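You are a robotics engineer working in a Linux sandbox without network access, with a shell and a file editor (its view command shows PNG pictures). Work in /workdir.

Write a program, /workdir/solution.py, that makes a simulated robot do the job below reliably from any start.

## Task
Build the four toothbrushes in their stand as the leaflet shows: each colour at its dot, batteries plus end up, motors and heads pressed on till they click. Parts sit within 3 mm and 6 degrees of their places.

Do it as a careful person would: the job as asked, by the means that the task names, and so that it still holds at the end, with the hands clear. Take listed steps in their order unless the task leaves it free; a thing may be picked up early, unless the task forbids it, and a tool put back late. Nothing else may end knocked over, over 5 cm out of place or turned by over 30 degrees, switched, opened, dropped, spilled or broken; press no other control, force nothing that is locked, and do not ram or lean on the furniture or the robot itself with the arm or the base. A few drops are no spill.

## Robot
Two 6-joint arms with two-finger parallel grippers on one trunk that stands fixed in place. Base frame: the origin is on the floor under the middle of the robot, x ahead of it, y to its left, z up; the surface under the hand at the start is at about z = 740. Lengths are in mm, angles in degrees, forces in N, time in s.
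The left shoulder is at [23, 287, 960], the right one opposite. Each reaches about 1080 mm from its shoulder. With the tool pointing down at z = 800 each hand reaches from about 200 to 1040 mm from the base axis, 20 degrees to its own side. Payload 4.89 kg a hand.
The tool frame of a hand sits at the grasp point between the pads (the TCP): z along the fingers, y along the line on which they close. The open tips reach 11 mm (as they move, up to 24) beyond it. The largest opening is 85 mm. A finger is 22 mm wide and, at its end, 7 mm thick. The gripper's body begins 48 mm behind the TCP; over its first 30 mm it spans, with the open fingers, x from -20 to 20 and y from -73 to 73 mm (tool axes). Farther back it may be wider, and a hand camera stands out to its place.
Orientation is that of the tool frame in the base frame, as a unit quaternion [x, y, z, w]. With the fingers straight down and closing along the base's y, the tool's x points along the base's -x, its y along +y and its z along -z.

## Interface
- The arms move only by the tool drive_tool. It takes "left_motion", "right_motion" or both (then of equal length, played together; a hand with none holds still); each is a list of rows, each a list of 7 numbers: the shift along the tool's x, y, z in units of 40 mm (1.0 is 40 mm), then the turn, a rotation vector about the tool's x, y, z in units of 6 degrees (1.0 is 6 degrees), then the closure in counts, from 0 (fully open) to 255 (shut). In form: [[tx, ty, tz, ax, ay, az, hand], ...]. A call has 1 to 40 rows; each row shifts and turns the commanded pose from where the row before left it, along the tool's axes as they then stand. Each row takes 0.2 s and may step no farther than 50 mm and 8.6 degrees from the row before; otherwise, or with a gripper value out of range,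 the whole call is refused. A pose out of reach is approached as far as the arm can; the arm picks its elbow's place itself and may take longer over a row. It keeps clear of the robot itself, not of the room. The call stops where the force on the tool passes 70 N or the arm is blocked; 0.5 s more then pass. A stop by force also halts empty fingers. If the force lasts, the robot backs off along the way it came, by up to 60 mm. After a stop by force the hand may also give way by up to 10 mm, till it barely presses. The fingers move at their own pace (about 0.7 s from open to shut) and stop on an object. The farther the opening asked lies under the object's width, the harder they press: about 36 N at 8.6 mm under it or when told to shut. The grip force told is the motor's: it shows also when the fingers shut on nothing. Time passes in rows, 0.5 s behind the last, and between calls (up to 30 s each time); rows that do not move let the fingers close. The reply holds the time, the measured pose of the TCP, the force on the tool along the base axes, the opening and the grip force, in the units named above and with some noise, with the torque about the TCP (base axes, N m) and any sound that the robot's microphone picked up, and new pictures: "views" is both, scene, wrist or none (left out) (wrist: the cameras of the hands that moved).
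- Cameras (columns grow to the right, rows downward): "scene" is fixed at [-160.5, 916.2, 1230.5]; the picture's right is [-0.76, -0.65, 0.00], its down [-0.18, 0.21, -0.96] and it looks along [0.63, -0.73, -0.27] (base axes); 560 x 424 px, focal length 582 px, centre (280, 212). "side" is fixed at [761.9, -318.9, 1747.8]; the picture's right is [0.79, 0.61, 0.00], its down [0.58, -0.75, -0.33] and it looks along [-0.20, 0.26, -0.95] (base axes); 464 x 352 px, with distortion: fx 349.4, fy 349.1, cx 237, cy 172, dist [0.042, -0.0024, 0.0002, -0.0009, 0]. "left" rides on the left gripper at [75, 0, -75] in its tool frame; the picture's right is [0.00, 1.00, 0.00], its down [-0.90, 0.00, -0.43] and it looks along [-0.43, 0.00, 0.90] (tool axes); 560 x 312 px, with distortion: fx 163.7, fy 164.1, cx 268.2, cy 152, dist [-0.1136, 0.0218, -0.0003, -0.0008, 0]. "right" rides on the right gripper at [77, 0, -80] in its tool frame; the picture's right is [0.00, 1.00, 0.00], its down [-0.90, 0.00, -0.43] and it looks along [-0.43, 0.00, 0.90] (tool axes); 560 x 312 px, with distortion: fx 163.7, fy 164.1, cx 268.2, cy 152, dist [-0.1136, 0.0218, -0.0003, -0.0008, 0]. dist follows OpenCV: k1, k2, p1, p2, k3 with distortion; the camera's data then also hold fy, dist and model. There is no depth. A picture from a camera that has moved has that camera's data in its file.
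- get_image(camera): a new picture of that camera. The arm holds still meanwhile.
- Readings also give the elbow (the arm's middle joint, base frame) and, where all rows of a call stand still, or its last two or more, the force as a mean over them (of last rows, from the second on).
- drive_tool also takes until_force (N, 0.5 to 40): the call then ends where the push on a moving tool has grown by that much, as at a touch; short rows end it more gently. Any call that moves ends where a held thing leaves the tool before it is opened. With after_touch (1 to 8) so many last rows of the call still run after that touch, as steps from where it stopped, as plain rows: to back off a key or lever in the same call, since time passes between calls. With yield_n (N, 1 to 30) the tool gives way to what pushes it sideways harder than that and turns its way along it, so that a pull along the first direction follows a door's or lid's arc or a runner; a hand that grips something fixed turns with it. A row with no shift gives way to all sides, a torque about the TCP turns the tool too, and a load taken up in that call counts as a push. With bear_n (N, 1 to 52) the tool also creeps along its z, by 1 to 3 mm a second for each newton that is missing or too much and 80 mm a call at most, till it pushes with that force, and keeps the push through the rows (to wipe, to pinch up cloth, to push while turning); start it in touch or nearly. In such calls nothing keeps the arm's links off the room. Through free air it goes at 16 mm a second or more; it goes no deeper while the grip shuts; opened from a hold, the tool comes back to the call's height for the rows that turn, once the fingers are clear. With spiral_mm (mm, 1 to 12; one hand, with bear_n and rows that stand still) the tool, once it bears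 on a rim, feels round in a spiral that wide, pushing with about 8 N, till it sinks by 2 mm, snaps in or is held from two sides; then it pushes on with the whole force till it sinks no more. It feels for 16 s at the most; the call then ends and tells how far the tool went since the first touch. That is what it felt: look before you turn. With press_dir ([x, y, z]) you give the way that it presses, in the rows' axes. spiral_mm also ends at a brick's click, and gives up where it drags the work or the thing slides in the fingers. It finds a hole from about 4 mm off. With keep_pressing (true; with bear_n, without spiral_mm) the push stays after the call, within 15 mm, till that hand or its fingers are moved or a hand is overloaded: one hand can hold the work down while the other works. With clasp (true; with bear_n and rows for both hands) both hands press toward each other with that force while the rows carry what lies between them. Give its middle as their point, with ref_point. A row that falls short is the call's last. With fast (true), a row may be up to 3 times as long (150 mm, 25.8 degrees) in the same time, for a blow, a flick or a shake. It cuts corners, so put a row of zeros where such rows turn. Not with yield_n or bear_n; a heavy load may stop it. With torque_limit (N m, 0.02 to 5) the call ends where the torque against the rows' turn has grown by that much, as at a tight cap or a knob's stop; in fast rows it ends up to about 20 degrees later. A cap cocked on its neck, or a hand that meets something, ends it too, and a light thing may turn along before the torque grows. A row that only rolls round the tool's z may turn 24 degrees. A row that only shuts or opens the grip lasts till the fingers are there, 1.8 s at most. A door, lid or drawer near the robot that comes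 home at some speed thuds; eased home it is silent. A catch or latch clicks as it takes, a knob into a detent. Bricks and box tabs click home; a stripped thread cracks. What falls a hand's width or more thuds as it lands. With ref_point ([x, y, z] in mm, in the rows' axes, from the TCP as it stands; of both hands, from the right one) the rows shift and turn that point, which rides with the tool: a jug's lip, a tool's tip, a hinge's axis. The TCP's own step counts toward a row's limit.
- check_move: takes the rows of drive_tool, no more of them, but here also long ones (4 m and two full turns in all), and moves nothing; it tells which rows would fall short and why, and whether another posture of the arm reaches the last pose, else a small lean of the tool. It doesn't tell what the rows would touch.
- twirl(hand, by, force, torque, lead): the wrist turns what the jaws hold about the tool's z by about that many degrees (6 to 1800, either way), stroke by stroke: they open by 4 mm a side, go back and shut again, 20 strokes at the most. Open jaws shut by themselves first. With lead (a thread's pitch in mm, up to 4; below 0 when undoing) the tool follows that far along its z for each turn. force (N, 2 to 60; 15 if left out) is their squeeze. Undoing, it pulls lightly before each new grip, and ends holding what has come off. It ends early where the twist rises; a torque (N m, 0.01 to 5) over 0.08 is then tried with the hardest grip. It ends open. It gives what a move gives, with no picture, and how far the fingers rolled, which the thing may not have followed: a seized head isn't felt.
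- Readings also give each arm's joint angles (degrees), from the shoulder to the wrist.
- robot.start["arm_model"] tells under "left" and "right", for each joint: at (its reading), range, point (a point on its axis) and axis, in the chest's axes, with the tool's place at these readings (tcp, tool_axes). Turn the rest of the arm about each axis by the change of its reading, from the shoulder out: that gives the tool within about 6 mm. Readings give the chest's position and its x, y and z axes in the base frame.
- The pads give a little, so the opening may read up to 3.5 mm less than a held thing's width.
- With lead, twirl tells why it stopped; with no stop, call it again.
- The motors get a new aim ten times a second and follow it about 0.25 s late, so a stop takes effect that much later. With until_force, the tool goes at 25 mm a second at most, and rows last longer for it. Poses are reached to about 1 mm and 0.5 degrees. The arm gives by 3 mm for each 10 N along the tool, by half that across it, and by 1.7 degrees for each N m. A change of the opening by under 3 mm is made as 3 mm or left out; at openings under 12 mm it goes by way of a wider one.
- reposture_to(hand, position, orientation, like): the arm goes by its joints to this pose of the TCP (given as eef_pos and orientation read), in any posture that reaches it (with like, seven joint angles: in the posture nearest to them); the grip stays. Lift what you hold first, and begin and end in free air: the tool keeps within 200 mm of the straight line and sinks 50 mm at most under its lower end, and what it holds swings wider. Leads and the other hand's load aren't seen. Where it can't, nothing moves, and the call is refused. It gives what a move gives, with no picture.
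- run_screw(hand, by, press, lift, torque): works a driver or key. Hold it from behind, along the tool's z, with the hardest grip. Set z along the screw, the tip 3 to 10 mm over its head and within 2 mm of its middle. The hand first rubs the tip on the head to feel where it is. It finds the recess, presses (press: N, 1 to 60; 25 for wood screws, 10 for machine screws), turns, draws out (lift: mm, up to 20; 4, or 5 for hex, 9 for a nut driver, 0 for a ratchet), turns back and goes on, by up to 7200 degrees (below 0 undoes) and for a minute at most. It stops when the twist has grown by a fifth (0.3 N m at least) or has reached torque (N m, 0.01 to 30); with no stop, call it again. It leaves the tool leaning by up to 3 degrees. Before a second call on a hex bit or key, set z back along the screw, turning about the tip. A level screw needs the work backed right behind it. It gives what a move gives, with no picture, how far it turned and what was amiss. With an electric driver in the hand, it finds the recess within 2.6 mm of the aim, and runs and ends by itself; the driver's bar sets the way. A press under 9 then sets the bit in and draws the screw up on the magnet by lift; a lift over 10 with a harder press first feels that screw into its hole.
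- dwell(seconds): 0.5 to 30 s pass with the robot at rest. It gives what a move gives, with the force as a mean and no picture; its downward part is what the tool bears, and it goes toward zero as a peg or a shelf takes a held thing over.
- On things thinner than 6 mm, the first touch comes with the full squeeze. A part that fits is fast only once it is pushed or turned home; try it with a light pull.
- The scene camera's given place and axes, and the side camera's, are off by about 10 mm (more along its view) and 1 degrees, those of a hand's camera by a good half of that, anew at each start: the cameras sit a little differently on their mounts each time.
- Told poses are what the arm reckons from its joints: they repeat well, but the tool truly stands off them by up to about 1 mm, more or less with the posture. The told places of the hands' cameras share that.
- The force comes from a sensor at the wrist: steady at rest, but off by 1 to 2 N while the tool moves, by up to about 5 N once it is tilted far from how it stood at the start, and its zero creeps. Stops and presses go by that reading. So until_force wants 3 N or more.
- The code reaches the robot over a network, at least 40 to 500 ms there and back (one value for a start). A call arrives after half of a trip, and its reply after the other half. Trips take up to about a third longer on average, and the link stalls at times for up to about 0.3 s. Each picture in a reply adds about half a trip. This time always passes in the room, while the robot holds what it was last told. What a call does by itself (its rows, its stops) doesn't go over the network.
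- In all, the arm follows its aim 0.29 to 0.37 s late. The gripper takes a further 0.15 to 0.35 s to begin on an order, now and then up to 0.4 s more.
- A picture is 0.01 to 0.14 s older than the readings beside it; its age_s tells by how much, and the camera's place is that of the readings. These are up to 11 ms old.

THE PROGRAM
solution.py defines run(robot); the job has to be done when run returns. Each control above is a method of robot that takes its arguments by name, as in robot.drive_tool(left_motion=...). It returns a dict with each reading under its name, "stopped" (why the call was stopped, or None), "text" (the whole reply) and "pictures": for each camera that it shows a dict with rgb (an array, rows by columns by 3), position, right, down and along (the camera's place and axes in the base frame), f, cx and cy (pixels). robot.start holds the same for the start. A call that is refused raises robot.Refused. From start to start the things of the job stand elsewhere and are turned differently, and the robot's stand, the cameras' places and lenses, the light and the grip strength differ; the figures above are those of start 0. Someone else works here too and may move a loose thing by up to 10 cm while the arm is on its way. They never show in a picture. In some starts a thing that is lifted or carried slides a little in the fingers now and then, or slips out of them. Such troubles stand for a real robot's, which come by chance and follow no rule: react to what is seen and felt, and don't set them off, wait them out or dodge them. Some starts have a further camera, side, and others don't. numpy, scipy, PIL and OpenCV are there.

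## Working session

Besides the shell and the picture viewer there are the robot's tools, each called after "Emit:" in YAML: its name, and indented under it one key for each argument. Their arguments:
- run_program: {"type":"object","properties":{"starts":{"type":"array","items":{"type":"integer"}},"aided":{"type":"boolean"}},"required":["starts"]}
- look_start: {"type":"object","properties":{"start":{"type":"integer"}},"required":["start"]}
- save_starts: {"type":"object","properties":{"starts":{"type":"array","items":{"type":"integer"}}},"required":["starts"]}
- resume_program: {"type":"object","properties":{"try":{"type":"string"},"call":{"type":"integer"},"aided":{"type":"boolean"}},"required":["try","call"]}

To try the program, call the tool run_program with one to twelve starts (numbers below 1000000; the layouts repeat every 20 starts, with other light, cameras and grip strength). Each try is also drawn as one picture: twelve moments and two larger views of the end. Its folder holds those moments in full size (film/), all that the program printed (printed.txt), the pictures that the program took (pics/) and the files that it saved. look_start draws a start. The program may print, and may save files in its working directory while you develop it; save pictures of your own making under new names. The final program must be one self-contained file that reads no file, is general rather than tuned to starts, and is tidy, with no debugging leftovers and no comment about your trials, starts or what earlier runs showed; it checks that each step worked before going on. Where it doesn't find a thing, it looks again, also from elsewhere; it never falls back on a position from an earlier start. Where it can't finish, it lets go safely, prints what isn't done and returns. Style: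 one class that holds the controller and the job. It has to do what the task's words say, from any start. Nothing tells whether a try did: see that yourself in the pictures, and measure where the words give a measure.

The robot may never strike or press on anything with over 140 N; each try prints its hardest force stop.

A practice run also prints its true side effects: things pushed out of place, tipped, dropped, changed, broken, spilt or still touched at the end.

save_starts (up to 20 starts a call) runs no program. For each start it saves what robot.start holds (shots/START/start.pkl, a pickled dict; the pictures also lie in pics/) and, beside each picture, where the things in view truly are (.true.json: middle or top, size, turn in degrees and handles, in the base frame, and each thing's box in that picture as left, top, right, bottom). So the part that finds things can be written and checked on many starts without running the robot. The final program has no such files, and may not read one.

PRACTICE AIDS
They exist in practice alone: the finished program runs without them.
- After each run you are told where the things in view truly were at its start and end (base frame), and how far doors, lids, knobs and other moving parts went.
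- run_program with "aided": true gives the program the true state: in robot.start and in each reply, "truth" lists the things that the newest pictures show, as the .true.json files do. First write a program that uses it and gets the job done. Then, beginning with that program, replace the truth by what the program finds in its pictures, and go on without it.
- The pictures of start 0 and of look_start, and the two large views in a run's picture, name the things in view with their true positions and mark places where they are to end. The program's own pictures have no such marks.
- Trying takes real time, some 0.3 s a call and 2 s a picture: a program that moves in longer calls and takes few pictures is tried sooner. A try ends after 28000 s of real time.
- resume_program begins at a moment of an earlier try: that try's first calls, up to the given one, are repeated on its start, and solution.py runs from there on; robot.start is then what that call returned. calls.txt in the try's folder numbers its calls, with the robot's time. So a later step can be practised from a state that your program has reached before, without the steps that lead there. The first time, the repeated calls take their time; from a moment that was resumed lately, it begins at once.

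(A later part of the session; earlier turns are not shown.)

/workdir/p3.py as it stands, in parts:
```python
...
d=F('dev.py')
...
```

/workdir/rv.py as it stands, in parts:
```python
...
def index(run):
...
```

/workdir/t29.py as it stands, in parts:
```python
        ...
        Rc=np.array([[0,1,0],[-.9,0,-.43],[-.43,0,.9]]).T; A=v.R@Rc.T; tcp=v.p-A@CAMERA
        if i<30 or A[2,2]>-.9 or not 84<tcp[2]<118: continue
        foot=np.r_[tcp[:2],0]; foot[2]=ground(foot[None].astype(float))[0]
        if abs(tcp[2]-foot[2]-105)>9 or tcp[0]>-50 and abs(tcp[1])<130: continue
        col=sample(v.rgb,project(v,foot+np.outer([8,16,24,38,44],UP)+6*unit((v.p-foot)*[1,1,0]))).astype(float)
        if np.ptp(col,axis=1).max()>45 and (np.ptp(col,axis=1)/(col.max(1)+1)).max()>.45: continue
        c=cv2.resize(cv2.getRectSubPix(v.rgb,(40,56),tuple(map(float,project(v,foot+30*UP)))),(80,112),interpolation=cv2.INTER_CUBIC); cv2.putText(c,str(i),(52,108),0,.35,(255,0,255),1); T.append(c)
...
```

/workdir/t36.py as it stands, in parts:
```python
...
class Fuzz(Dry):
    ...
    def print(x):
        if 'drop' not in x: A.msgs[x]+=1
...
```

Emit:
run_program:
  starts: [620,621,622,623,624,625,626,627,628,629,630,631]

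```text
start 620: the program ran to its end; ended at 1389 s after 672 calls; force stops 0; side effects: none; picture: runs/030_start620/film.png
truly, at the start (base frame, mm): toothbrush barrel middle [793.0, 332.0, 777.0], turned -97.0 degrees; toothbrush battery middle [597.0, 168.0, 777.0], turned 175.0 degrees; toothbrush barrel middle [744.0, 321.0, 789.0], turned -111.0 degrees; toothbrush battery middle [495.0, -2.0, 777.0], turned -163.0 degrees; toothbrush barrel middle [753.0, 249.0, 789.0], turned 158.0 degrees; toothbrush battery middle [664.0, 373.0, 765.0], turned 137.0 degrees; toothbrush barrel middle [811.0, 64.0, 752.0], turned 89.0 degrees; toothbrush battery middle [491.0, 66.0, 777.0], turned 94.0 degrees; red banded motor middle [744.0, -225.0, 766.0], turned -5.0 degrees; brush head middle [559.0, -305.0, 790.0], turned -90.0 degrees; yellow banded motor middle [651.0, -392.0, 752.0], turned 90.0 degrees; brush head middle [559.0, -155.0, 790.0], turned -90.0 degrees; green banded motor middle [754.0, -160.0, 764.0], turned 113.0 degrees; brush head middle [559.0, -255.0, 790.0], turned -90.0 degrees; blue banded motor middle [629.0, -241.0, 764.0], turned -8.0 degrees; brush head middle [559.0, -205.0, 790.0], turned -90.0 degrees
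truly, at the end (base frame, mm): toothbrush barrel middle [669.0, 99.0, 797.0], turned -96.0 degrees; toothbrush battery middle [669.0, 99.0, 799.0], turned -169.0 degrees; toothbrush barrel middle [669.0, 40.0, 797.0], turned -110.0 degrees; toothbrush battery middle [670.0, -20.0, 799.0], turned -138.0 degrees; toothbrush barrel middle [670.0, -20.0, 797.0], turned 158.0 degrees; toothbrush barrel middle [670.0, -79.0, 797.0], turned 65.0 degrees; toothbrush battery middle [670.0, -79.0, 799.0], turned 59.0 degrees; red banded motor middle [669.0, 99.0, 864.0], turned -89.0 degrees; brush head middle [667.0, 99.0, 918.0], turned -90.0 degrees; yellow banded motor middle [669.0, 40.0, 864.0], turned -90.0 degrees; brush head middle [667.0, 40.0, 918.0], turned -90.0 degrees; green banded motor middle [670.0, -20.0, 864.0], turned -91.0 degrees; brush head middle [668.0, -20.0, 918.0], turned -90.0 degrees; blue banded motor middle [670.0, -79.0, 864.0], turned -90.0 degrees; brush head middle [668.0, -79.0, 918.0], turned -91.0 degrees
All four toothbrushes are built.

start 621: the program ran to its end; ended at 1403 s after 673 calls; force stops 0; side effects: none; picture: runs/030_start621/film.png
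truly, at the start (base frame, mm): toothbrush barrel middle [836.0, 135.0, 777.0], turned 167.0 degrees; toothbrush battery middle [574.0, 305.0, 777.0], turned 121.0 degrees; toothbrush barrel middle [866.0, 328.0, 752.0], turned 88.0 degrees; toothbrush battery middle [533.0, 179.0, 777.0], turned 91.0 degrees; toothbrush barrel middle [783.0, 216.0, 789.0], turned 164.0 degrees; toothbrush battery middle [478.0, 90.0, 747.0], turned -88.0 degrees; toothbrush barrel middle [677.0, 338.0, 789.0], turned 82.0 degrees; toothbrush battery middle [538.0, 367.0, 777.0], turned -161.0 degrees; red banded motor middle [695.0, -117.0, 764.0], turned -6.0 degrees; brush head middle [609.0, -205.0, 790.0], turned -90.0 degrees; yellow banded motor middle [743.0, -248.0, 760.0], turned -146.0 degrees; brush head middle [609.0, -55.0, 790.0], turned -90.0 degrees; green banded motor middle [653.0, -46.0, 764.0], turned 117.0 degrees; brush head middle [609.0, -155.0, 790.0], turned -90.0 degrees; blue banded motor middle [843.0, -151.0, 753.0], turned 75.0 degrees; brush head middle [609.0, -105.0, 790.0], turned -90.0 degrees
truly, at the end (base frame, mm): toothbrush barrel middle [719.0, 200.0, 797.0], turned -174.0 degrees; toothbrush battery middle [718.0, 81.0, 799.0], turned 118.0 degrees; toothbrush barrel middle [720.0, 140.0, 797.0], turned 5.0 degrees; toothbrush battery middle [719.0, 20.0, 799.0], turned 101.0 degrees; toothbrush barrel middle [718.0, 80.0, 797.0], turned 168.0 degrees; toothbrush battery middle [720.0, 139.0, 799.0], turned -26.0 degrees; toothbrush barrel middle [719.0, 20.0, 797.0], turned 82.0 degrees; toothbrush battery middle [719.0, 199.0, 799.0], turned -165.0 degrees; red banded motor middle [719.0, 200.0, 864.0], turned -89.0 degrees;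 brush head middle [717.0, 200.0, 918.0], turned -91.0 degrees; yellow banded motor middle [720.0, 140.0, 864.0], turned -91.0 degrees; brush head middle [718.0, 140.0, 918.0], turned -90.0 degrees; green banded motor middle [718.0, 80.0, 864.0], turned -90.0 degrees; brush head middle [717.0, 80.0, 918.0], turned -90.0 degrees; blue banded motor middle [719.0, 20.0, 864.0], turned -90.0 degrees; brush head middle [717.0, 20.0, 918.0], turned -90.0 degrees
All four toothbrushes are built.

start 622: the program ran to its end; ended at 1357 s after 684 calls; force stops 0; side effects: none; picture: runs/030_start622/film.png
truly, at the start (base frame, mm): toothbrush barrel middle [747.0, 245.0, 789.0], turned -178.0 degrees; toothbrush battery middle [443.0, 5.0, 747.0], turned -89.0 degrees; toothbrush barrel middle [796.0, 176.0, 777.0], turned -52.0 degrees; toothbrush battery middle [501.0, 241.0, 777.0], turned -122.0 degrees; toothbrush barrel middle [827.0, -104.0, 752.0], turned 88.0 degrees; toothbrush battery middle [608.0, 186.0, 777.0], turned -105.0 degrees; toothbrush barrel middle [737.0, 50.0, 789.0], turned -109.0 degrees; toothbrush battery middle [500.0, -85.0, 777.0], turned -124.0 degrees; red banded motor middle [731.0, -272.0, 766.0], turned -14.0 degrees; brush head middle [559.0, -355.0, 790.0], turned -90.0 degrees; yellow banded motor middle [734.0, -444.0, 752.0], turned 100.0 degrees; brush head middle [559.0, -205.0, 790.0], turned -90.0 degrees; green banded motor middle [605.0, -228.0, 764.0], turned 87.0 degrees; brush head middle [559.0, -305.0, 790.0], turned -90.0 degrees; blue banded motor middle [644.0, -330.0, 764.0], turned 90.0 degrees; brush head middle [559.0, -255.0, 790.0], turned -90.0 degrees
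truly, at the end (base frame, mm): toothbrush barrel middle [669.0, 50.0, 797.0], turned -174.0 degrees; toothbrush battery middle [670.0, -130.0, 799.0], turned 71.0 degrees; toothbrush barrel middle [670.0, -9.0, 797.0], turned -37.0 degrees; toothbrush battery middle [669.0, 50.0, 799.0], turned -111.0 degrees; toothbrush barrel middle [669.0, -69.0, 797.0], turned 132.0 degrees; toothbrush battery middle [670.0, -9.0, 799.0], turned -78.0 degrees; toothbrush barrel middle [670.0, -130.0, 797.0], turned -92.0 degrees; toothbrush battery middle [668.0, -70.0, 799.0], turned -144.0 degrees; red banded motor middle [669.0, 50.0, 864.0], turned -90.0 degrees; brush head middle [668.0, 50.0, 919.0], turned -90.0 degrees; yellow banded motor middle [670.0, -9.0, 864.0], turned -90.0 degrees; brush head middle [668.0, -9.0, 918.0], turned -91.0 degrees; green banded motor middle [669.0, -69.0, 864.0], turned -90.0 degrees; brush head middle [667.0, -69.0, 918.0], turned -91.0 degrees; blue banded motor middle [670.0, -130.0, 864.0], turned -89.0 degrees; brush head middle [668.0, -130.0, 918.0], turned -90.0 degrees
All four toothbrushes are built.

start 623: the program ran to its end; ended at 1471 s after 743 calls; force stops 0; side effects: none; picture: runs/030_start623/film.png
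truly, at the start (base frame, mm): toothbrush barrel middle [858.0, 101.0, 755.0], turned 86.0 degrees; toothbrush battery middle [559.0, 434.0, 765.0], turned 68.0 degrees; toothbrush barrel middle [693.0, 218.0, 789.0], turned 129.0 degrees; toothbrush battery middle [703.0, 455.0, 765.0], turned 156.0 degrees; toothbrush barrel middle [843.0, -43.0, 777.0], turned -21.0 degrees; toothbrush battery middle [594.0, -61.0, 777.0], turned 29.0 degrees; toothbrush barrel middle [845.0, 35.0, 777.0], turned 46.0 degrees; toothbrush battery middle [489.0, -76.0, 747.0], turned 87.0 degrees; red banded motor middle [650.0, -171.0, 764.0], turned -178.0 degrees; brush head middle [609.0, -255.0, 790.0], turned -90.0 degrees; yellow banded motor middle [809.0, -241.0, 764.0], turned 91.0 degrees; brush head middle [609.0, -105.0, 790.0], turned -90.0 degrees; green banded motor middle [649.0, -119.0, 764.0], turned -47.0 degrees; brush head middle [609.0, -205.0, 790.0], turned -90.0 degrees; blue banded motor middle [746.0, -205.0, 794.0], turned -90.0 degrees; brush head middle [609.0, -155.0, 790.0], turned -90.0 degrees
truly, at the end (base frame, mm): toothbrush barrel middle [719.0, 149.0, 797.0], turned 81.0 degrees; toothbrush battery middle [719.0, 30.0, 799.0], turned 47.0 degrees; toothbrush barrel middle [720.0, 90.0, 797.0], turned 129.0 degrees; toothbrush battery middle [719.0, -30.0, 799.0], turned 126.0 degrees; toothbrush barrel middle [719.0, 30.0, 797.0], turned -33.0 degrees; toothbrush battery middle [720.0, 89.0, 799.0], turned 68.0 degrees; toothbrush barrel middle [719.0, -29.0, 797.0], turned 63.0 degrees; toothbrush battery middle [720.0, 150.0, 799.0], turned -114.0 degrees; red banded motor middle [719.0, 149.0, 864.0], turned -90.0 degrees; brush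 head middle [718.0, 149.0, 918.0], turned -90.0 degrees; yellow banded motor middle [720.0, 90.0, 864.0], turned -91.0 degrees; brush head middle [718.0, 90.0, 918.0], turned -89.0 degrees; green banded motor middle [719.0, 30.0, 864.0], turned -89.0 degrees; brush head middle [717.0, 30.0, 918.0], turned -90.0 degrees; blue banded motor middle [719.0, -29.0, 864.0], turned -90.0 degrees; brush head middle [717.0, -29.0, 918.0], turned -90.0 degrees
Setback: something is in the way of the fingers.
Setback: something is in the way of the fingers.
All four toothbrushes are built.

start 624: the program ran to its end; ended at 1421 s after 681 calls; force stops 0; side effects: none; picture: runs/030_start624/film.png
truly, at the start (base frame, mm): toothbrush barrel middle [749.0, -97.0, 789.0], turned -176.0 degrees; toothbrush battery middle [787.0, 363.0, 765.0], turned 62.0 degrees; toothbrush barrel middle [637.0, 225.0, 789.0], turned -177.0 degrees; toothbrush battery middle [480.0, -30.0, 777.0], turned -89.0 degrees; toothbrush barrel middle [732.0, 234.0, 789.0], turned 32.0 degrees; toothbrush battery middle [539.0, -108.0, 777.0], turned -63.0 degrees; toothbrush barrel middle [744.0, 174.0, 789.0], turned -2.0 degrees; toothbrush battery middle [499.0, 20.0, 777.0], turned 149.0 degrees; red banded motor middle [736.0, -206.0, 764.0], turned 1.0 degrees; brush head middle [559.0, -305.0, 790.0], turned -90.0 degrees; yellow banded motor middle [631.0, -427.0, 752.0], turned -139.0 degrees; brush head middle [559.0, -155.0, 790.0], turned -90.0 degrees; green banded motor middle [658.0, -164.0, 764.0], turned -179.0 degrees; brush head middle [559.0, -255.0, 790.0], turned -90.0 degrees; blue banded motor middle [787.0, -234.0, 757.0], turned 20.0 degrees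; brush head middle [559.0, -205.0, 790.0], turned -90.0 degrees
truly, at the end (base frame, mm): toothbrush barrel middle [669.0, 99.0, 797.0], turned 170.0 degrees; toothbrush battery middle [670.0, -20.0, 799.0], turned 57.0 degrees; toothbrush barrel middle [670.0, 41.0, 797.0], turned -178.0 degrees; toothbrush battery middle [670.0, -80.0, 799.0], turned -116.0 degrees; toothbrush barrel middle [670.0, -20.0, 797.0], turned 48.0 degrees; toothbrush battery middle [669.0, 99.0, 799.0], turned -25.0 degrees; toothbrush barrel middle [669.0, -80.0, 797.0], turned 12.0 degrees; toothbrush battery middle [670.0, 40.0, 799.0], turned 179.0 degrees; red banded motor middle [669.0, 99.0, 864.0], turned -90.0 degrees; brush head middle [668.0, 99.0, 918.0], turned -91.0 degrees; yellow banded motor middle [670.0, 41.0, 864.0], turned -89.0 degrees; brush head middle [668.0, 41.0, 918.0], turned -90.0 degrees; green banded motor middle [670.0, -20.0, 864.0], turned -90.0 degrees; brush head middle [668.0, -20.0, 918.0], turned -90.0 degrees; blue banded motor middle [669.0, -80.0, 864.0], turned -90.0 degrees; brush head middle [668.0, -80.0, 918.0], turned -91.0 degrees
Setback: the motor has slipped.
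Setback: the yellow motor has moved.
All four toothbrushes are built.

start 625: the program ran to its end; ended at 1345 s after 658 calls; force stops 0; side effects: none; picture: runs/030_start625/film.png
truly, at the start (base frame, mm): toothbrush barrel middle [638.0, 283.0, 789.0], turned 143.0 degrees; toothbrush battery middle [494.0, 435.0, 777.0], turned 69.0 degrees; toothbrush barrel middle [816.0, 399.0, 752.0], turned 83.0 degrees; toothbrush battery middle [487.0, 163.0, 777.0], turned -113.0 degrees; toothbrush barrel middle [785.0, 45.0, 778.0], turned 68.0 degrees; toothbrush battery middle [496.0, 243.0, 777.0], turned -29.0 degrees; toothbrush barrel middle [824.0, 185.0, 752.0], turned 92.0 degrees; toothbrush battery middle [480.0, -24.0, 777.0], turned -51.0 degrees; red banded motor middle [783.0, -64.0, 759.0], turned 66.0 degrees; brush head middle [559.0, -205.0, 790.0], turned -90.0 degrees; yellow banded motor middle [799.0, -203.0, 753.0], turned 118.0 degrees; brush head middle [559.0, -55.0, 790.0], turned -90.0 degrees; green banded motor middle [696.0, -55.0, 794.0], turned -90.0 degrees; brush head middle [559.0, -155.0, 790.0], turned -90.0 degrees; blue banded motor middle [696.0, -155.0, 794.0], turned -90.0 degrees; brush head middle [559.0, -105.0, 790.0], turned -90.0 degrees
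truly, at the end (base frame, mm): toothbrush barrel middle [669.0, 200.0, 797.0], turned 144.0 degrees; toothbrush battery middle [669.0, 80.0, 799.0], turned 67.0 degrees; toothbrush barrel middle [669.0, 140.0, 797.0], turned 106.0 degrees; toothbrush battery middle [669.0, 200.0, 799.0], turned -100.0 degrees; toothbrush barrel middle [669.0, 80.0, 797.0], turned 83.0 degrees; toothbrush battery middle [669.0, 140.0, 799.0], turned -26.0 degrees; toothbrush barrel middle [670.0, 20.0, 797.0], turned 70.0 degrees; toothbrush battery middle [669.0, 20.0, 799.0], turned -31.0 degrees; red banded motor middle [669.0, 200.0, 864.0], turned -88.0 degrees; brush head middle [668.0, 200.0, 918.0], turned -90.0 degrees; yellow banded motor middle [669.0, 140.0, 864.0], turned -90.0 degrees; brush head middle [667.0, 140.0, 918.0], turned -90.0 degrees; green banded motor middle [669.0, 80.0, 864.0], turned -91.0 degrees; brush head middle [668.0, 80.0, 918.0], turned -90.0 degrees; blue banded motor middle [670.0, 20.0, 864.0], turned -90.0 degrees; brush head middle [668.0, 19.0, 919.0], turned -91.0 degrees
Setback: the barrel has slipped.
All four toothbrushes are built.

start 626: the program ran to its end; ended at 1175 s after 580 calls; force stops 0; side effects: none; picture: runs/030_start626/film.png
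truly, at the start (base frame, mm): toothbrush barrel middle [704.0, 3.0, 789.0], turned 162.0 degrees; toothbrush battery middle [480.0, 321.0, 765.0], turned 167.0 degrees; toothbrush barrel middle [733.0, 213.0, 777.0], turned 115.0 degrees; toothbrush battery middle [485.0, 82.0, 777.0], turned 127.0 degrees; toothbrush barrel middle [698.0, 152.0, 789.0], turned 167.0 degrees; toothbrush battery middle [457.0, -159.0, 777.0], turned 148.0 degrees; toothbrush barrel middle [704.0, 53.0, 789.0], turned 25.0 degrees; toothbrush battery middle [479.0, 356.0, 765.0], turned 167.0 degrees; red banded motor middle [707.0, -239.0, 764.0], turned 113.0 degrees; brush head middle [509.0, -355.0, 790.0], turned -90.0 degrees; yellow banded motor middle [739.0, -361.0, 753.0], turned -13.0 degrees; brush head middle [509.0, -205.0, 790.0], turned -90.0 degrees; green banded motor middle [646.0, -205.0, 794.0], turned -90.0 degrees; brush head middle [509.0, -305.0, 790.0], turned -90.0 degrees; blue banded motor middle [714.0, -322.0, 764.0], turned 160.0 degrees; brush head middle [509.0, -255.0, 790.0], turned -90.0 degrees
truly, at the end (base frame, mm): toothbrush barrel middle [619.0, 50.0, 797.0], turned 125.0 degrees; toothbrush battery middle [620.0, -9.0, 799.0], turned -154.0 degrees; toothbrush barrel middle [619.0, -9.0, 797.0], turned 115.0 degrees; toothbrush battery middle [619.0, -70.0, 799.0], turned 82.0 degrees; toothbrush barrel middle [619.0, -70.0, 797.0], turned -179.0 degrees; toothbrush battery middle [619.0, 51.0, 799.0], turned -168.0 degrees; toothbrush barrel middle [620.0, -130.0, 797.0], turned 38.0 degrees; toothbrush battery middle [619.0, -130.0, 799.0], turned 158.0 degrees; red banded motor middle [619.0, 50.0, 864.0], turned -87.0 degrees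; brush head middle [617.0, 50.0, 918.0], turned -90.0 degrees; yellow banded motor middle [619.0, -9.0, 864.0], turned -90.0 degrees; brush head middle [618.0, -9.0, 918.0], turned -92.0 degrees; green banded motor middle [619.0, -70.0, 864.0], turned -88.0 degrees; brush head middle [618.0, -70.0, 918.0], turned -92.0 degrees; blue banded motor middle [620.0, -130.0, 864.0], turned -88.0 degrees; brush head middle [618.0, -130.0, 918.0], turned -91.0 degrees
All four toothbrushes are built.

start 627: the program ran to its end; ended at 1426 s after 657 calls; force stops 0; side effects: none; picture: runs/030_start627/film.png
truly, at the start (base frame, mm): toothbrush barrel middle [707.0, 279.0, 789.0], turned -18.0 degrees; toothbrush battery middle [729.0, 408.0, 765.0], turned 93.0 degrees; toothbrush barrel middle [836.0, 227.0, 777.0], turned 26.0 degrees; toothbrush battery middle [522.0, 171.0, 777.0], turned 139.0 degrees; toothbrush barrel middle [798.0, 163.0, 789.0], turned -115.0 degrees; toothbrush battery middle [668.0, 216.0, 777.0], turned 93.0 degrees; toothbrush barrel middle [868.0, 288.0, 752.0], turned 92.0 degrees; toothbrush battery middle [608.0, -42.0, 777.0], turned -3.0 degrees; red banded motor middle [699.0, -207.0, 764.0], turned -38.0 degrees; brush head middle [609.0, -305.0, 790.0], turned -90.0 degrees; yellow banded motor middle [764.0, -389.0, 752.0], turned 178.0 degrees; brush head middle [609.0, -155.0, 790.0], turned -90.0 degrees; green banded motor middle [850.0, -159.0, 752.0], turned 6.0 degrees; brush head middle [609.0, -255.0, 790.0], turned -90.0 degrees; blue banded motor middle [672.0, -269.0, 764.0], turned -121.0 degrees; brush head middle [609.0, -205.0, 790.0], turned -90.0 degrees
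truly, at the end (base frame, mm): toothbrush barrel middle [719.0, 100.0, 797.0], turned -15.0 degrees; toothbrush battery middle [720.0, -81.0, 799.0], turned 91.0 degrees; toothbrush barrel middle [719.0, 40.0, 797.0], turned 26.0 degrees; toothbrush battery middle [720.0, -20.0, 799.0], turned 153.0 degrees; toothbrush barrel middle [720.0, -20.0, 797.0], turned -130.0 degrees; toothbrush battery middle [719.0, 100.0, 799.0], turned 102.0 degrees; toothbrush barrel middle [720.0, -80.0, 797.0], turned 95.0 degrees; toothbrush battery middle [719.0, 40.0, 799.0], turned 30.0 degrees; red banded motor middle [719.0, 100.0, 864.0], turned -90.0 degrees; brush head middle [718.0, 100.0, 918.0], turned -90.0 degrees; yellow banded motor middle [719.0, 40.0, 864.0], turned -92.0 degrees; brush head middle [718.0, 40.0, 918.0], turned -91.0 degrees; green banded motor middle [720.0, -20.0, 864.0], turned -90.0 degrees; brush head middle [718.0, -20.0, 918.0], turned -91.0 degrees; blue banded motor middle [720.0, -80.0, 864.0], turned -90.0 degrees; brush head middle [718.0, -80.0, 918.0], turned -91.0 degrees
All four toothbrushes are built.

start 628: the program ran to its end; ended at 1647 s after 681 calls; force stops 0; side effects: none; picture: runs/030_start628/film.png
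truly, at the start (base frame, mm): toothbrush barrel middle [688.0, -64.0, 789.0], turned 78.0 degrees; toothbrush battery middle [392.0, 169.0, 747.0], turned 90.0 degrees; toothbrush barrel middle [586.0, 148.0, 789.0], turned -12.0 degrees; toothbrush battery middle [454.0, 131.0, 777.0], turned 173.0 degrees; toothbrush barrel middle [586.0, 216.0, 789.0], turned 40.0 degrees; toothbrush battery middle [608.0, 373.0, 765.0], turned -27.0 degrees; toothbrush barrel middle [765.0, 95.0, 752.0], turned 86.0 degrees; toothbrush battery middle [447.0, -73.0, 777.0], turned -11.0 degrees; red banded motor middle [553.0, -271.0, 764.0], turned 171.0 degrees; brush head middle [509.0, -355.0, 790.0], turned -90.0 degrees; yellow banded motor middle [632.0, -442.0, 752.0], turned -104.0 degrees; brush head middle [509.0, -205.0, 790.0], turned -90.0 degrees; green banded motor middle [694.0, -221.0, 764.0], turned 123.0 degrees; brush head middle [509.0, -305.0, 790.0], turned -90.0 degrees; blue banded motor middle [595.0, -332.0, 764.0], turned -121.0 degrees; brush head middle [509.0, -255.0, 790.0], turned -90.0 degrees
truly, at the end (base frame, mm): toothbrush barrel middle [620.0, 50.0, 797.0], turned 63.0 degrees; toothbrush battery middle [620.0, -70.0, 799.0], turned -96.0 degrees; toothbrush barrel middle [619.0, -11.0, 797.0], turned 2.0 degrees; toothbrush battery middle [620.0, 50.0, 799.0], turned -171.0 degrees; toothbrush barrel middle [620.0, -70.0, 797.0], turned 55.0 degrees; toothbrush battery middle [620.0, -11.0, 799.0], turned -48.0 degrees; toothbrush barrel middle [620.0, -130.0, 797.0], turned -21.0 degrees; toothbrush battery middle [619.0, -130.0, 799.0], turned -48.0 degrees; red banded motor middle [620.0, 50.0, 864.0], turned -90.0 degrees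; brush head middle [618.0, 50.0, 918.0], turned -90.0 degrees; yellow banded motor middle [619.0, -11.0, 864.0], turned -91.0 degrees; brush head middle [617.0, -11.0, 918.0], turned -90.0 degrees; green banded motor middle [620.0, -70.0, 864.0], turned -89.0 degrees; brush head middle [618.0, -70.0, 918.0], turned -90.0 degrees; blue banded motor middle [620.0, -130.0, 864.0], turned -91.0 degrees; brush head middle [618.0, -130.0, 918.0], turned -90.0 degrees
All four toothbrushes are built.

start 629: the program ran to its end; ended at 1172 s after 572 calls; force stops 0; side effects: none; picture: runs/030_start629/film.png
truly, at the start (base frame, mm): toothbrush barrel middle [704.0, 159.0, 789.0], turned 7.0 degrees; toothbrush battery middle [624.0, 363.0, 765.0], turned 171.0 degrees; toothbrush barrel middle [693.0, 226.0, 789.0], turned -41.0 degrees; toothbrush battery middle [541.0, 214.0, 777.0], turned -54.0 degrees; toothbrush barrel middle [745.0, 154.0, 777.0], turned -104.0 degrees; toothbrush battery middle [554.0, 326.0, 765.0], turned -174.0 degrees; toothbrush barrel middle [734.0, -88.0, 777.0], turned -7.0 degrees; toothbrush battery middle [444.0, -64.0, 777.0], turned -73.0 degrees; red banded motor middle [742.0, -251.0, 753.0], turned 61.0 degrees; brush head middle [509.0, -355.0, 790.0], turned -90.0 degrees; yellow banded motor middle [697.0, -409.0, 753.0], turned -158.0 degrees; brush head middle [509.0, -205.0, 790.0], turned -90.0 degrees; green banded motor middle [646.0, -205.0, 794.0], turned -90.0 degrees; brush head middle [509.0, -305.0, 790.0], turned -90.0 degrees; blue banded motor middle [612.0, -298.0, 764.0], turned -16.0 degrees; brush head middle [509.0, -255.0, 790.0], turned -90.0 degrees
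truly, at the end (base frame, mm): toothbrush barrel middle [620.0, 50.0, 797.0], turned 22.0 degrees; toothbrush battery middle [619.0, -130.0, 799.0], turned 149.0 degrees; toothbrush barrel middle [619.0, -9.0, 797.0], turned -40.0 degrees; toothbrush battery middle [619.0, -9.0, 799.0], turned -45.0 degrees; toothbrush barrel middle [619.0, -70.0, 797.0], turned -89.0 degrees; toothbrush battery middle [619.0, -70.0, 799.0], turned -171.0 degrees; toothbrush barrel middle [619.0, -130.0, 797.0], turned -22.0 degrees; toothbrush battery middle [619.0, 50.0, 799.0], turned -23.0 degrees; red banded motor middle [620.0, 50.0, 864.0], turned -89.0 degrees; brush head middle [618.0, 50.0, 918.0], turned -90.0 degrees; yellow banded motor middle [619.0, -9.0, 864.0], turned -90.0 degrees; brush head middle [618.0, -9.0, 918.0], turned -90.0 degrees; green banded motor middle [619.0, -70.0, 864.0], turned -89.0 degrees; brush head middle [617.0, -70.0, 918.0], turned -89.0 degrees; blue banded motor middle [619.0, -130.0, 864.0], turned -90.0 degrees; brush head middle [617.0, -130.0, 918.0], turned -89.0 degrees
All four toothbrushes are built.

start 630: the program ran to its end; ended at 1239 s after 620 calls; force stops 0; side effects: none; picture: runs/030_start630/film.png
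truly, at the start (base frame, mm): toothbrush barrel middle [789.0, 28.0, 777.0], turned 162.0 degrees; toothbrush battery middle [563.0, 80.0, 777.0], turned -133.0 degrees; toothbrush barrel middle [763.0, 121.0, 789.0], turned -23.0 degrees; toothbrush battery middle [590.0, 146.0, 777.0], turned 107.0 degrees; toothbrush barrel middle [752.0, 186.0, 789.0], turned 9.0 degrees; toothbrush battery middle [476.0, 63.0, 777.0], turned 52.0 degrees; toothbrush barrel middle [647.0, 132.0, 789.0], turned 150.0 degrees; toothbrush battery middle [574.0, -55.0, 777.0], turned 177.0 degrees; red banded motor middle [738.0, -239.0, 764.0], turned 56.0 degrees; brush head middle [559.0, -355.0, 790.0], turned -90.0 degrees; yellow banded motor middle [726.0, -408.0, 752.0], turned -180.0 degrees; brush head middle [559.0, -205.0, 790.0], turned -90.0 degrees; green banded motor middle [696.0, -205.0, 794.0], turned -90.0 degrees; brush head middle [559.0, -305.0, 790.0], turned -90.0 degrees; blue banded motor middle [667.0, -274.0, 764.0], turned 83.0 degrees; brush head middle [559.0, -255.0, 790.0], turned -90.0 degrees
truly, at the end (base frame, mm): toothbrush barrel middle [670.0, 50.0, 797.0], turned 131.0 degrees; toothbrush battery middle [670.0, -9.0, 799.0], turned -117.0 degrees; toothbrush barrel middle [670.0, -10.0, 797.0], turned -9.0 degrees; toothbrush battery middle [670.0, -71.0, 799.0], turned 114.0 degrees; toothbrush barrel middle [670.0, -71.0, 797.0], turned 24.0 degrees; toothbrush battery middle [669.0, -130.0, 799.0], turned 30.0 degrees; toothbrush barrel middle [670.0, -130.0, 797.0], turned 165.0 degrees; toothbrush battery middle [670.0, 50.0, 799.0], turned -153.0 degrees; red banded motor middle [670.0, 50.0, 864.0], turned -90.0 degrees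; brush head middle [668.0, 50.0, 918.0], turned -89.0 degrees; yellow banded motor middle [670.0, -10.0, 864.0], turned -91.0 degrees; brush head middle [668.0, -10.0, 918.0], turned -91.0 degrees; green banded motor middle [670.0, -71.0, 864.0], turned -89.0 degrees; brush head middle [668.0, -71.0, 918.0], turned -90.0 degrees; blue banded motor middle [670.0, -130.0, 864.0], turned -90.0 degrees; brush head middle [668.0, -130.0, 918.0], turned -90.0 degrees
All four toothbrushes are built.

start 631: the program ran to its end; ended at 1257 s after 617 calls; force stops 0; side effects: none; picture: runs/030_start631/film.png
truly, at the start (base frame, mm): toothbrush barrel middle [802.0, 160.0, 789.0], turned 18.0 degrees; toothbrush battery middle [609.0, -3.0, 777.0], turned -47.0 degrees; toothbrush barrel middle [689.0, 201.0, 789.0], turned 155.0 degrees; toothbrush battery middle [529.0, 358.0, 777.0], turned 125.0 degrees; toothbrush barrel middle [806.0, -93.0, 789.0], turned 4.0 degrees; toothbrush battery middle [696.0, 384.0, 765.0], turned 122.0 degrees; toothbrush barrel middle [809.0, 342.0, 789.0], turned 25.0 degrees; toothbrush battery middle [599.0, 102.0, 777.0], turned 7.0 degrees; red banded motor middle [805.0, -183.0, 764.0], turned 116.0 degrees; brush head middle [609.0, -305.0, 790.0], turned -90.0 degrees; yellow banded motor middle [778.0, -285.0, 764.0], turned 11.0 degrees; brush head middle [609.0, -155.0, 790.0], turned -90.0 degrees; green banded motor middle [804.0, -144.0, 764.0], turned 114.0 degrees; brush head middle [609.0, -255.0, 790.0], turned -90.0 degrees; blue banded motor middle [921.0, -217.0, 752.0], turned 2.0 degrees; brush head middle [609.0, -205.0, 790.0], turned -90.0 degrees
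truly, at the end (base frame, mm): toothbrush barrel middle [720.0, 99.0, 797.0], turned 33.0 degrees; toothbrush barrel middle [719.0, 39.0, 797.0], turned 171.0 degrees; toothbrush barrel middle [720.0, -21.0, 797.0], turned -7.0 degrees; toothbrush barrel middle [719.0, -79.0, 797.0], turned 33.0 degrees; red banded motor middle [720.0, 99.0, 864.0], turned -92.0 degrees; brush head middle [718.0, 99.0, 918.0], turned -90.0 degrees; yellow banded motor middle [719.0, 39.0, 864.0], turned -90.0 degrees; brush head middle [717.0, 39.0, 918.0], turned -90.0 degrees; green banded motor middle [720.0, -21.0, 864.0], turned -90.0 degrees; brush head middle [718.0, -21.0, 918.0], turned -90.0 degrees; blue banded motor middle [719.0, -79.0, 864.0], turned -90.0 degrees; brush head middle [718.0, -80.0, 918.0], turned -89.0 degrees
All four toothbrushes are built.
```

```bash
cd /workdir && md5sum solution.py bak/final_030.py | cut -c1-50
python3 - <<'EOF'
from rv import *
Z=set()
for r in glob.glob('runs/02[01]_start*'):
    D=index('/workdir/'+r); last=list(D.values())[-12:]
    Z|={(r[-3:],round(t['centre'][1]/10),t['centre'][2]) for d in last[-3:] for t in d['truth'] or [] if 'head' in t['name'] and t['centre'][2]>900}
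print('seated head z in aided runs:',sorted(Counter(z for *_,z in Z).items()))
for n in (620,622,625):
    L=[l.split() for l in open(f'runs/030_start{n}/calls.txt')]
    print(n,''.join('P' if l[-1]=='get_image' else '.' for l in L)[-125:])
EOF
python3 t27.py v/a.png 030 620:669:99 631:720:99 623:719:149 && sed -e 's/not 84<tcp\[2\]<118/not 75<tcp[2]<125 or i>.58*len(V)/; s/abs(tcp\[2\]-foot\[2\]-105)>9/abs(tcp[2]-foot[2]-105)>22/; s/(40,56)/(56,78)/; s/max()>.45: continue/max()>1: continue/; s/i<30/i<48/' t29.py > t30.py && python3 t30.py v/b.png 030 620:669:99 621:719:200 622:669:50 623:719:149 624:669:99 625:669:200 626:619:50 627:719:100 628:620:50 629:620:50 630:670:50 631:720:99 && python3 -c "
import cv2,numpy as np
a,b=cv2.imread('v/a.png'),cv2.imread('v/b.png'); cv2.imwrite('v/c.png',np.vstack([a,np.pad(b,((0,0),(0,a.shape[1]-b.shape[1]),(0,0)))]))"
```

```text
f6e3389b70798eff5b2d756cf60038e8  solution.py
f6e3389b70798eff5b2d756cf60038e8  bak/final_030.py
seated head z in aided runs: [(918.0, 42), (929.0, 1), (930.0, 1), (954.0, 1), (971.0, 1), (972.0, 3), (973.0, 1), (974.0, 1), (975.0, 1)]
620 ..P.P.P.P..P.....P..............P.P.P.P..P.....P.............P.P.P.P..P.....P.............P.P.P.P..P.....P.............P.P...
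622 ....P.P.P.P..P.....P...........P.P.P.P..P......P.............P.P.P.P..P.....P.............P.P.P.P..P.....P.............P.P...
625 ..P.P.P..P..P.....P............P..P.P.P..P.....P.............P.P.P.P..P.....P.............P.P.P.P..P.....P............P.P....
```

View /workdir/v/c.png

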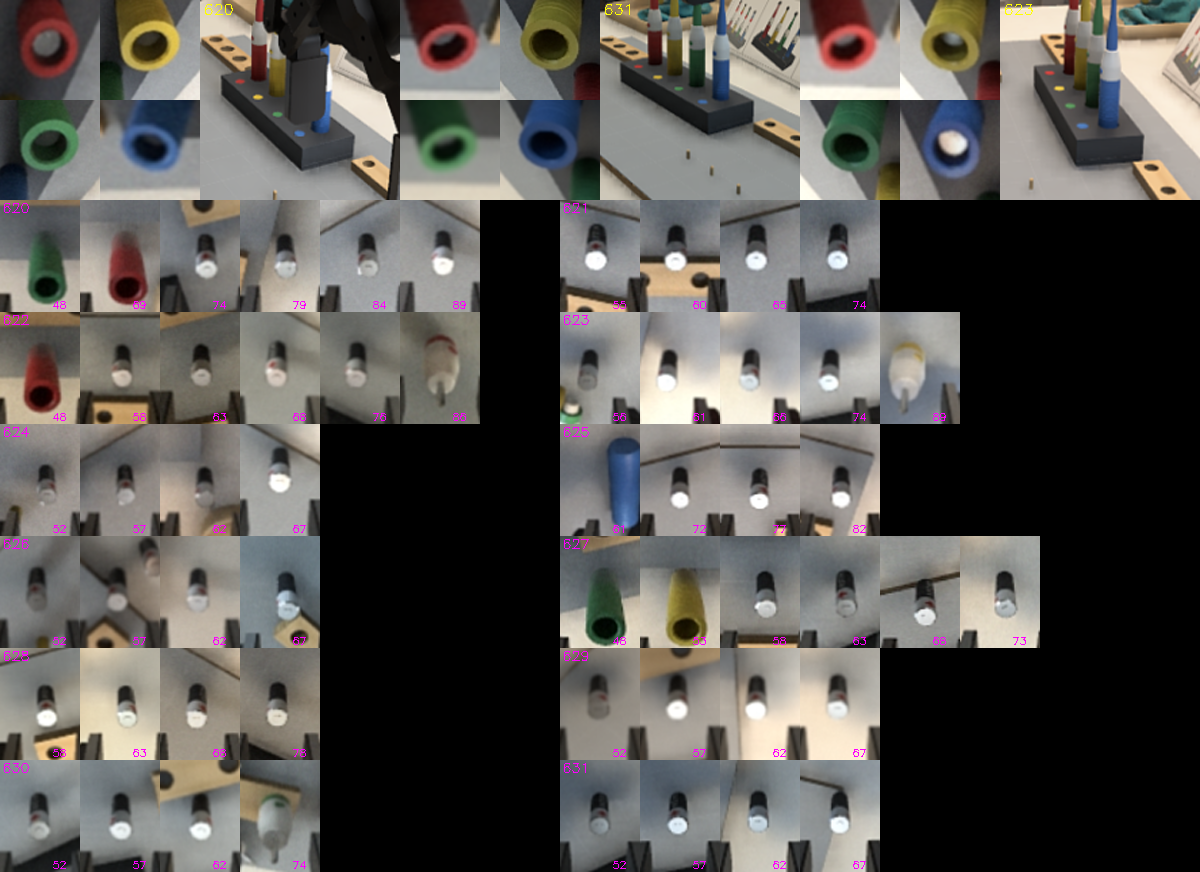

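```bash
cd /workdir && md5sum solution.py bak/final_030.py && wc -l solution.py && echo ---- && cat /tmp/bash_jobs.1000/f60896e168ca/stdout | tail -20; echo ----; cat /tmp/bash_jobs.1000/f60896e168ca/stderr | tail; echo ----; ps aux | grep -v grep | grep -E "python" | head; ls
```

```text
f6e3389b70798eff5b2d756cf60038e8  solution.py
f6e3389b70798eff5b2d756cf60038e8  bak/final_030.py
1860 solution.py
----
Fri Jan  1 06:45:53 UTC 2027
----
----
__pycache__
a.txt
b.txt
bak
base.py
both.sh
build.py
cal1.py
cals.pkl
cam.py
dat.py
dev.py
ed.py
exp1.py
exp2.py
exp3.py
exp4.py
exp5.py
exp6.py
exp7.py
exp8.py
exp9.py
fix0.pkl
heads.pkl
lint.py
m2.py
m3.py
meas.py
mkheads.py
mkheld.py
o1.txt
o2.txt
o_100.txt
o_105.txt
o_110.txt
o_115.txt
offl.py
p1.py
p10.py
p11.py
p2.py
p3.py
p4.py
p5.py
p6.py
p7.py
p8.py
p9.py
pics
runs
rv.py
sheet.py
shots
solution.py
src
st.py
start0
t1.py
t10.py
t11.py
t12.py
t13.py
t14.py
t15.py
t16.py
t17.py
t18.py
t19.py
t2.py
t20.py
t21.py
t22.py
t23.py
t24.py
t25.py
t26.py
t27.py
t28.py
t29.py
t3.py
t30.py
t31.py
t32.py
t33.py
t34.py
t35.py
t36.py
t4.py
t5.py
t6.py
t7.py
t7_0.pkl
t7_1.pkl
t8.py
t9.py
t_arm.py
t_cal.py
t_col.py
t_dbg.py
t_dim.py
t_find.py
t_find2.py
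t_fine.py
t_fine2.py
t_leaf.py
t_list.py
t_look.py
t_mos.py
t_plan.py
tmp.png
v
```

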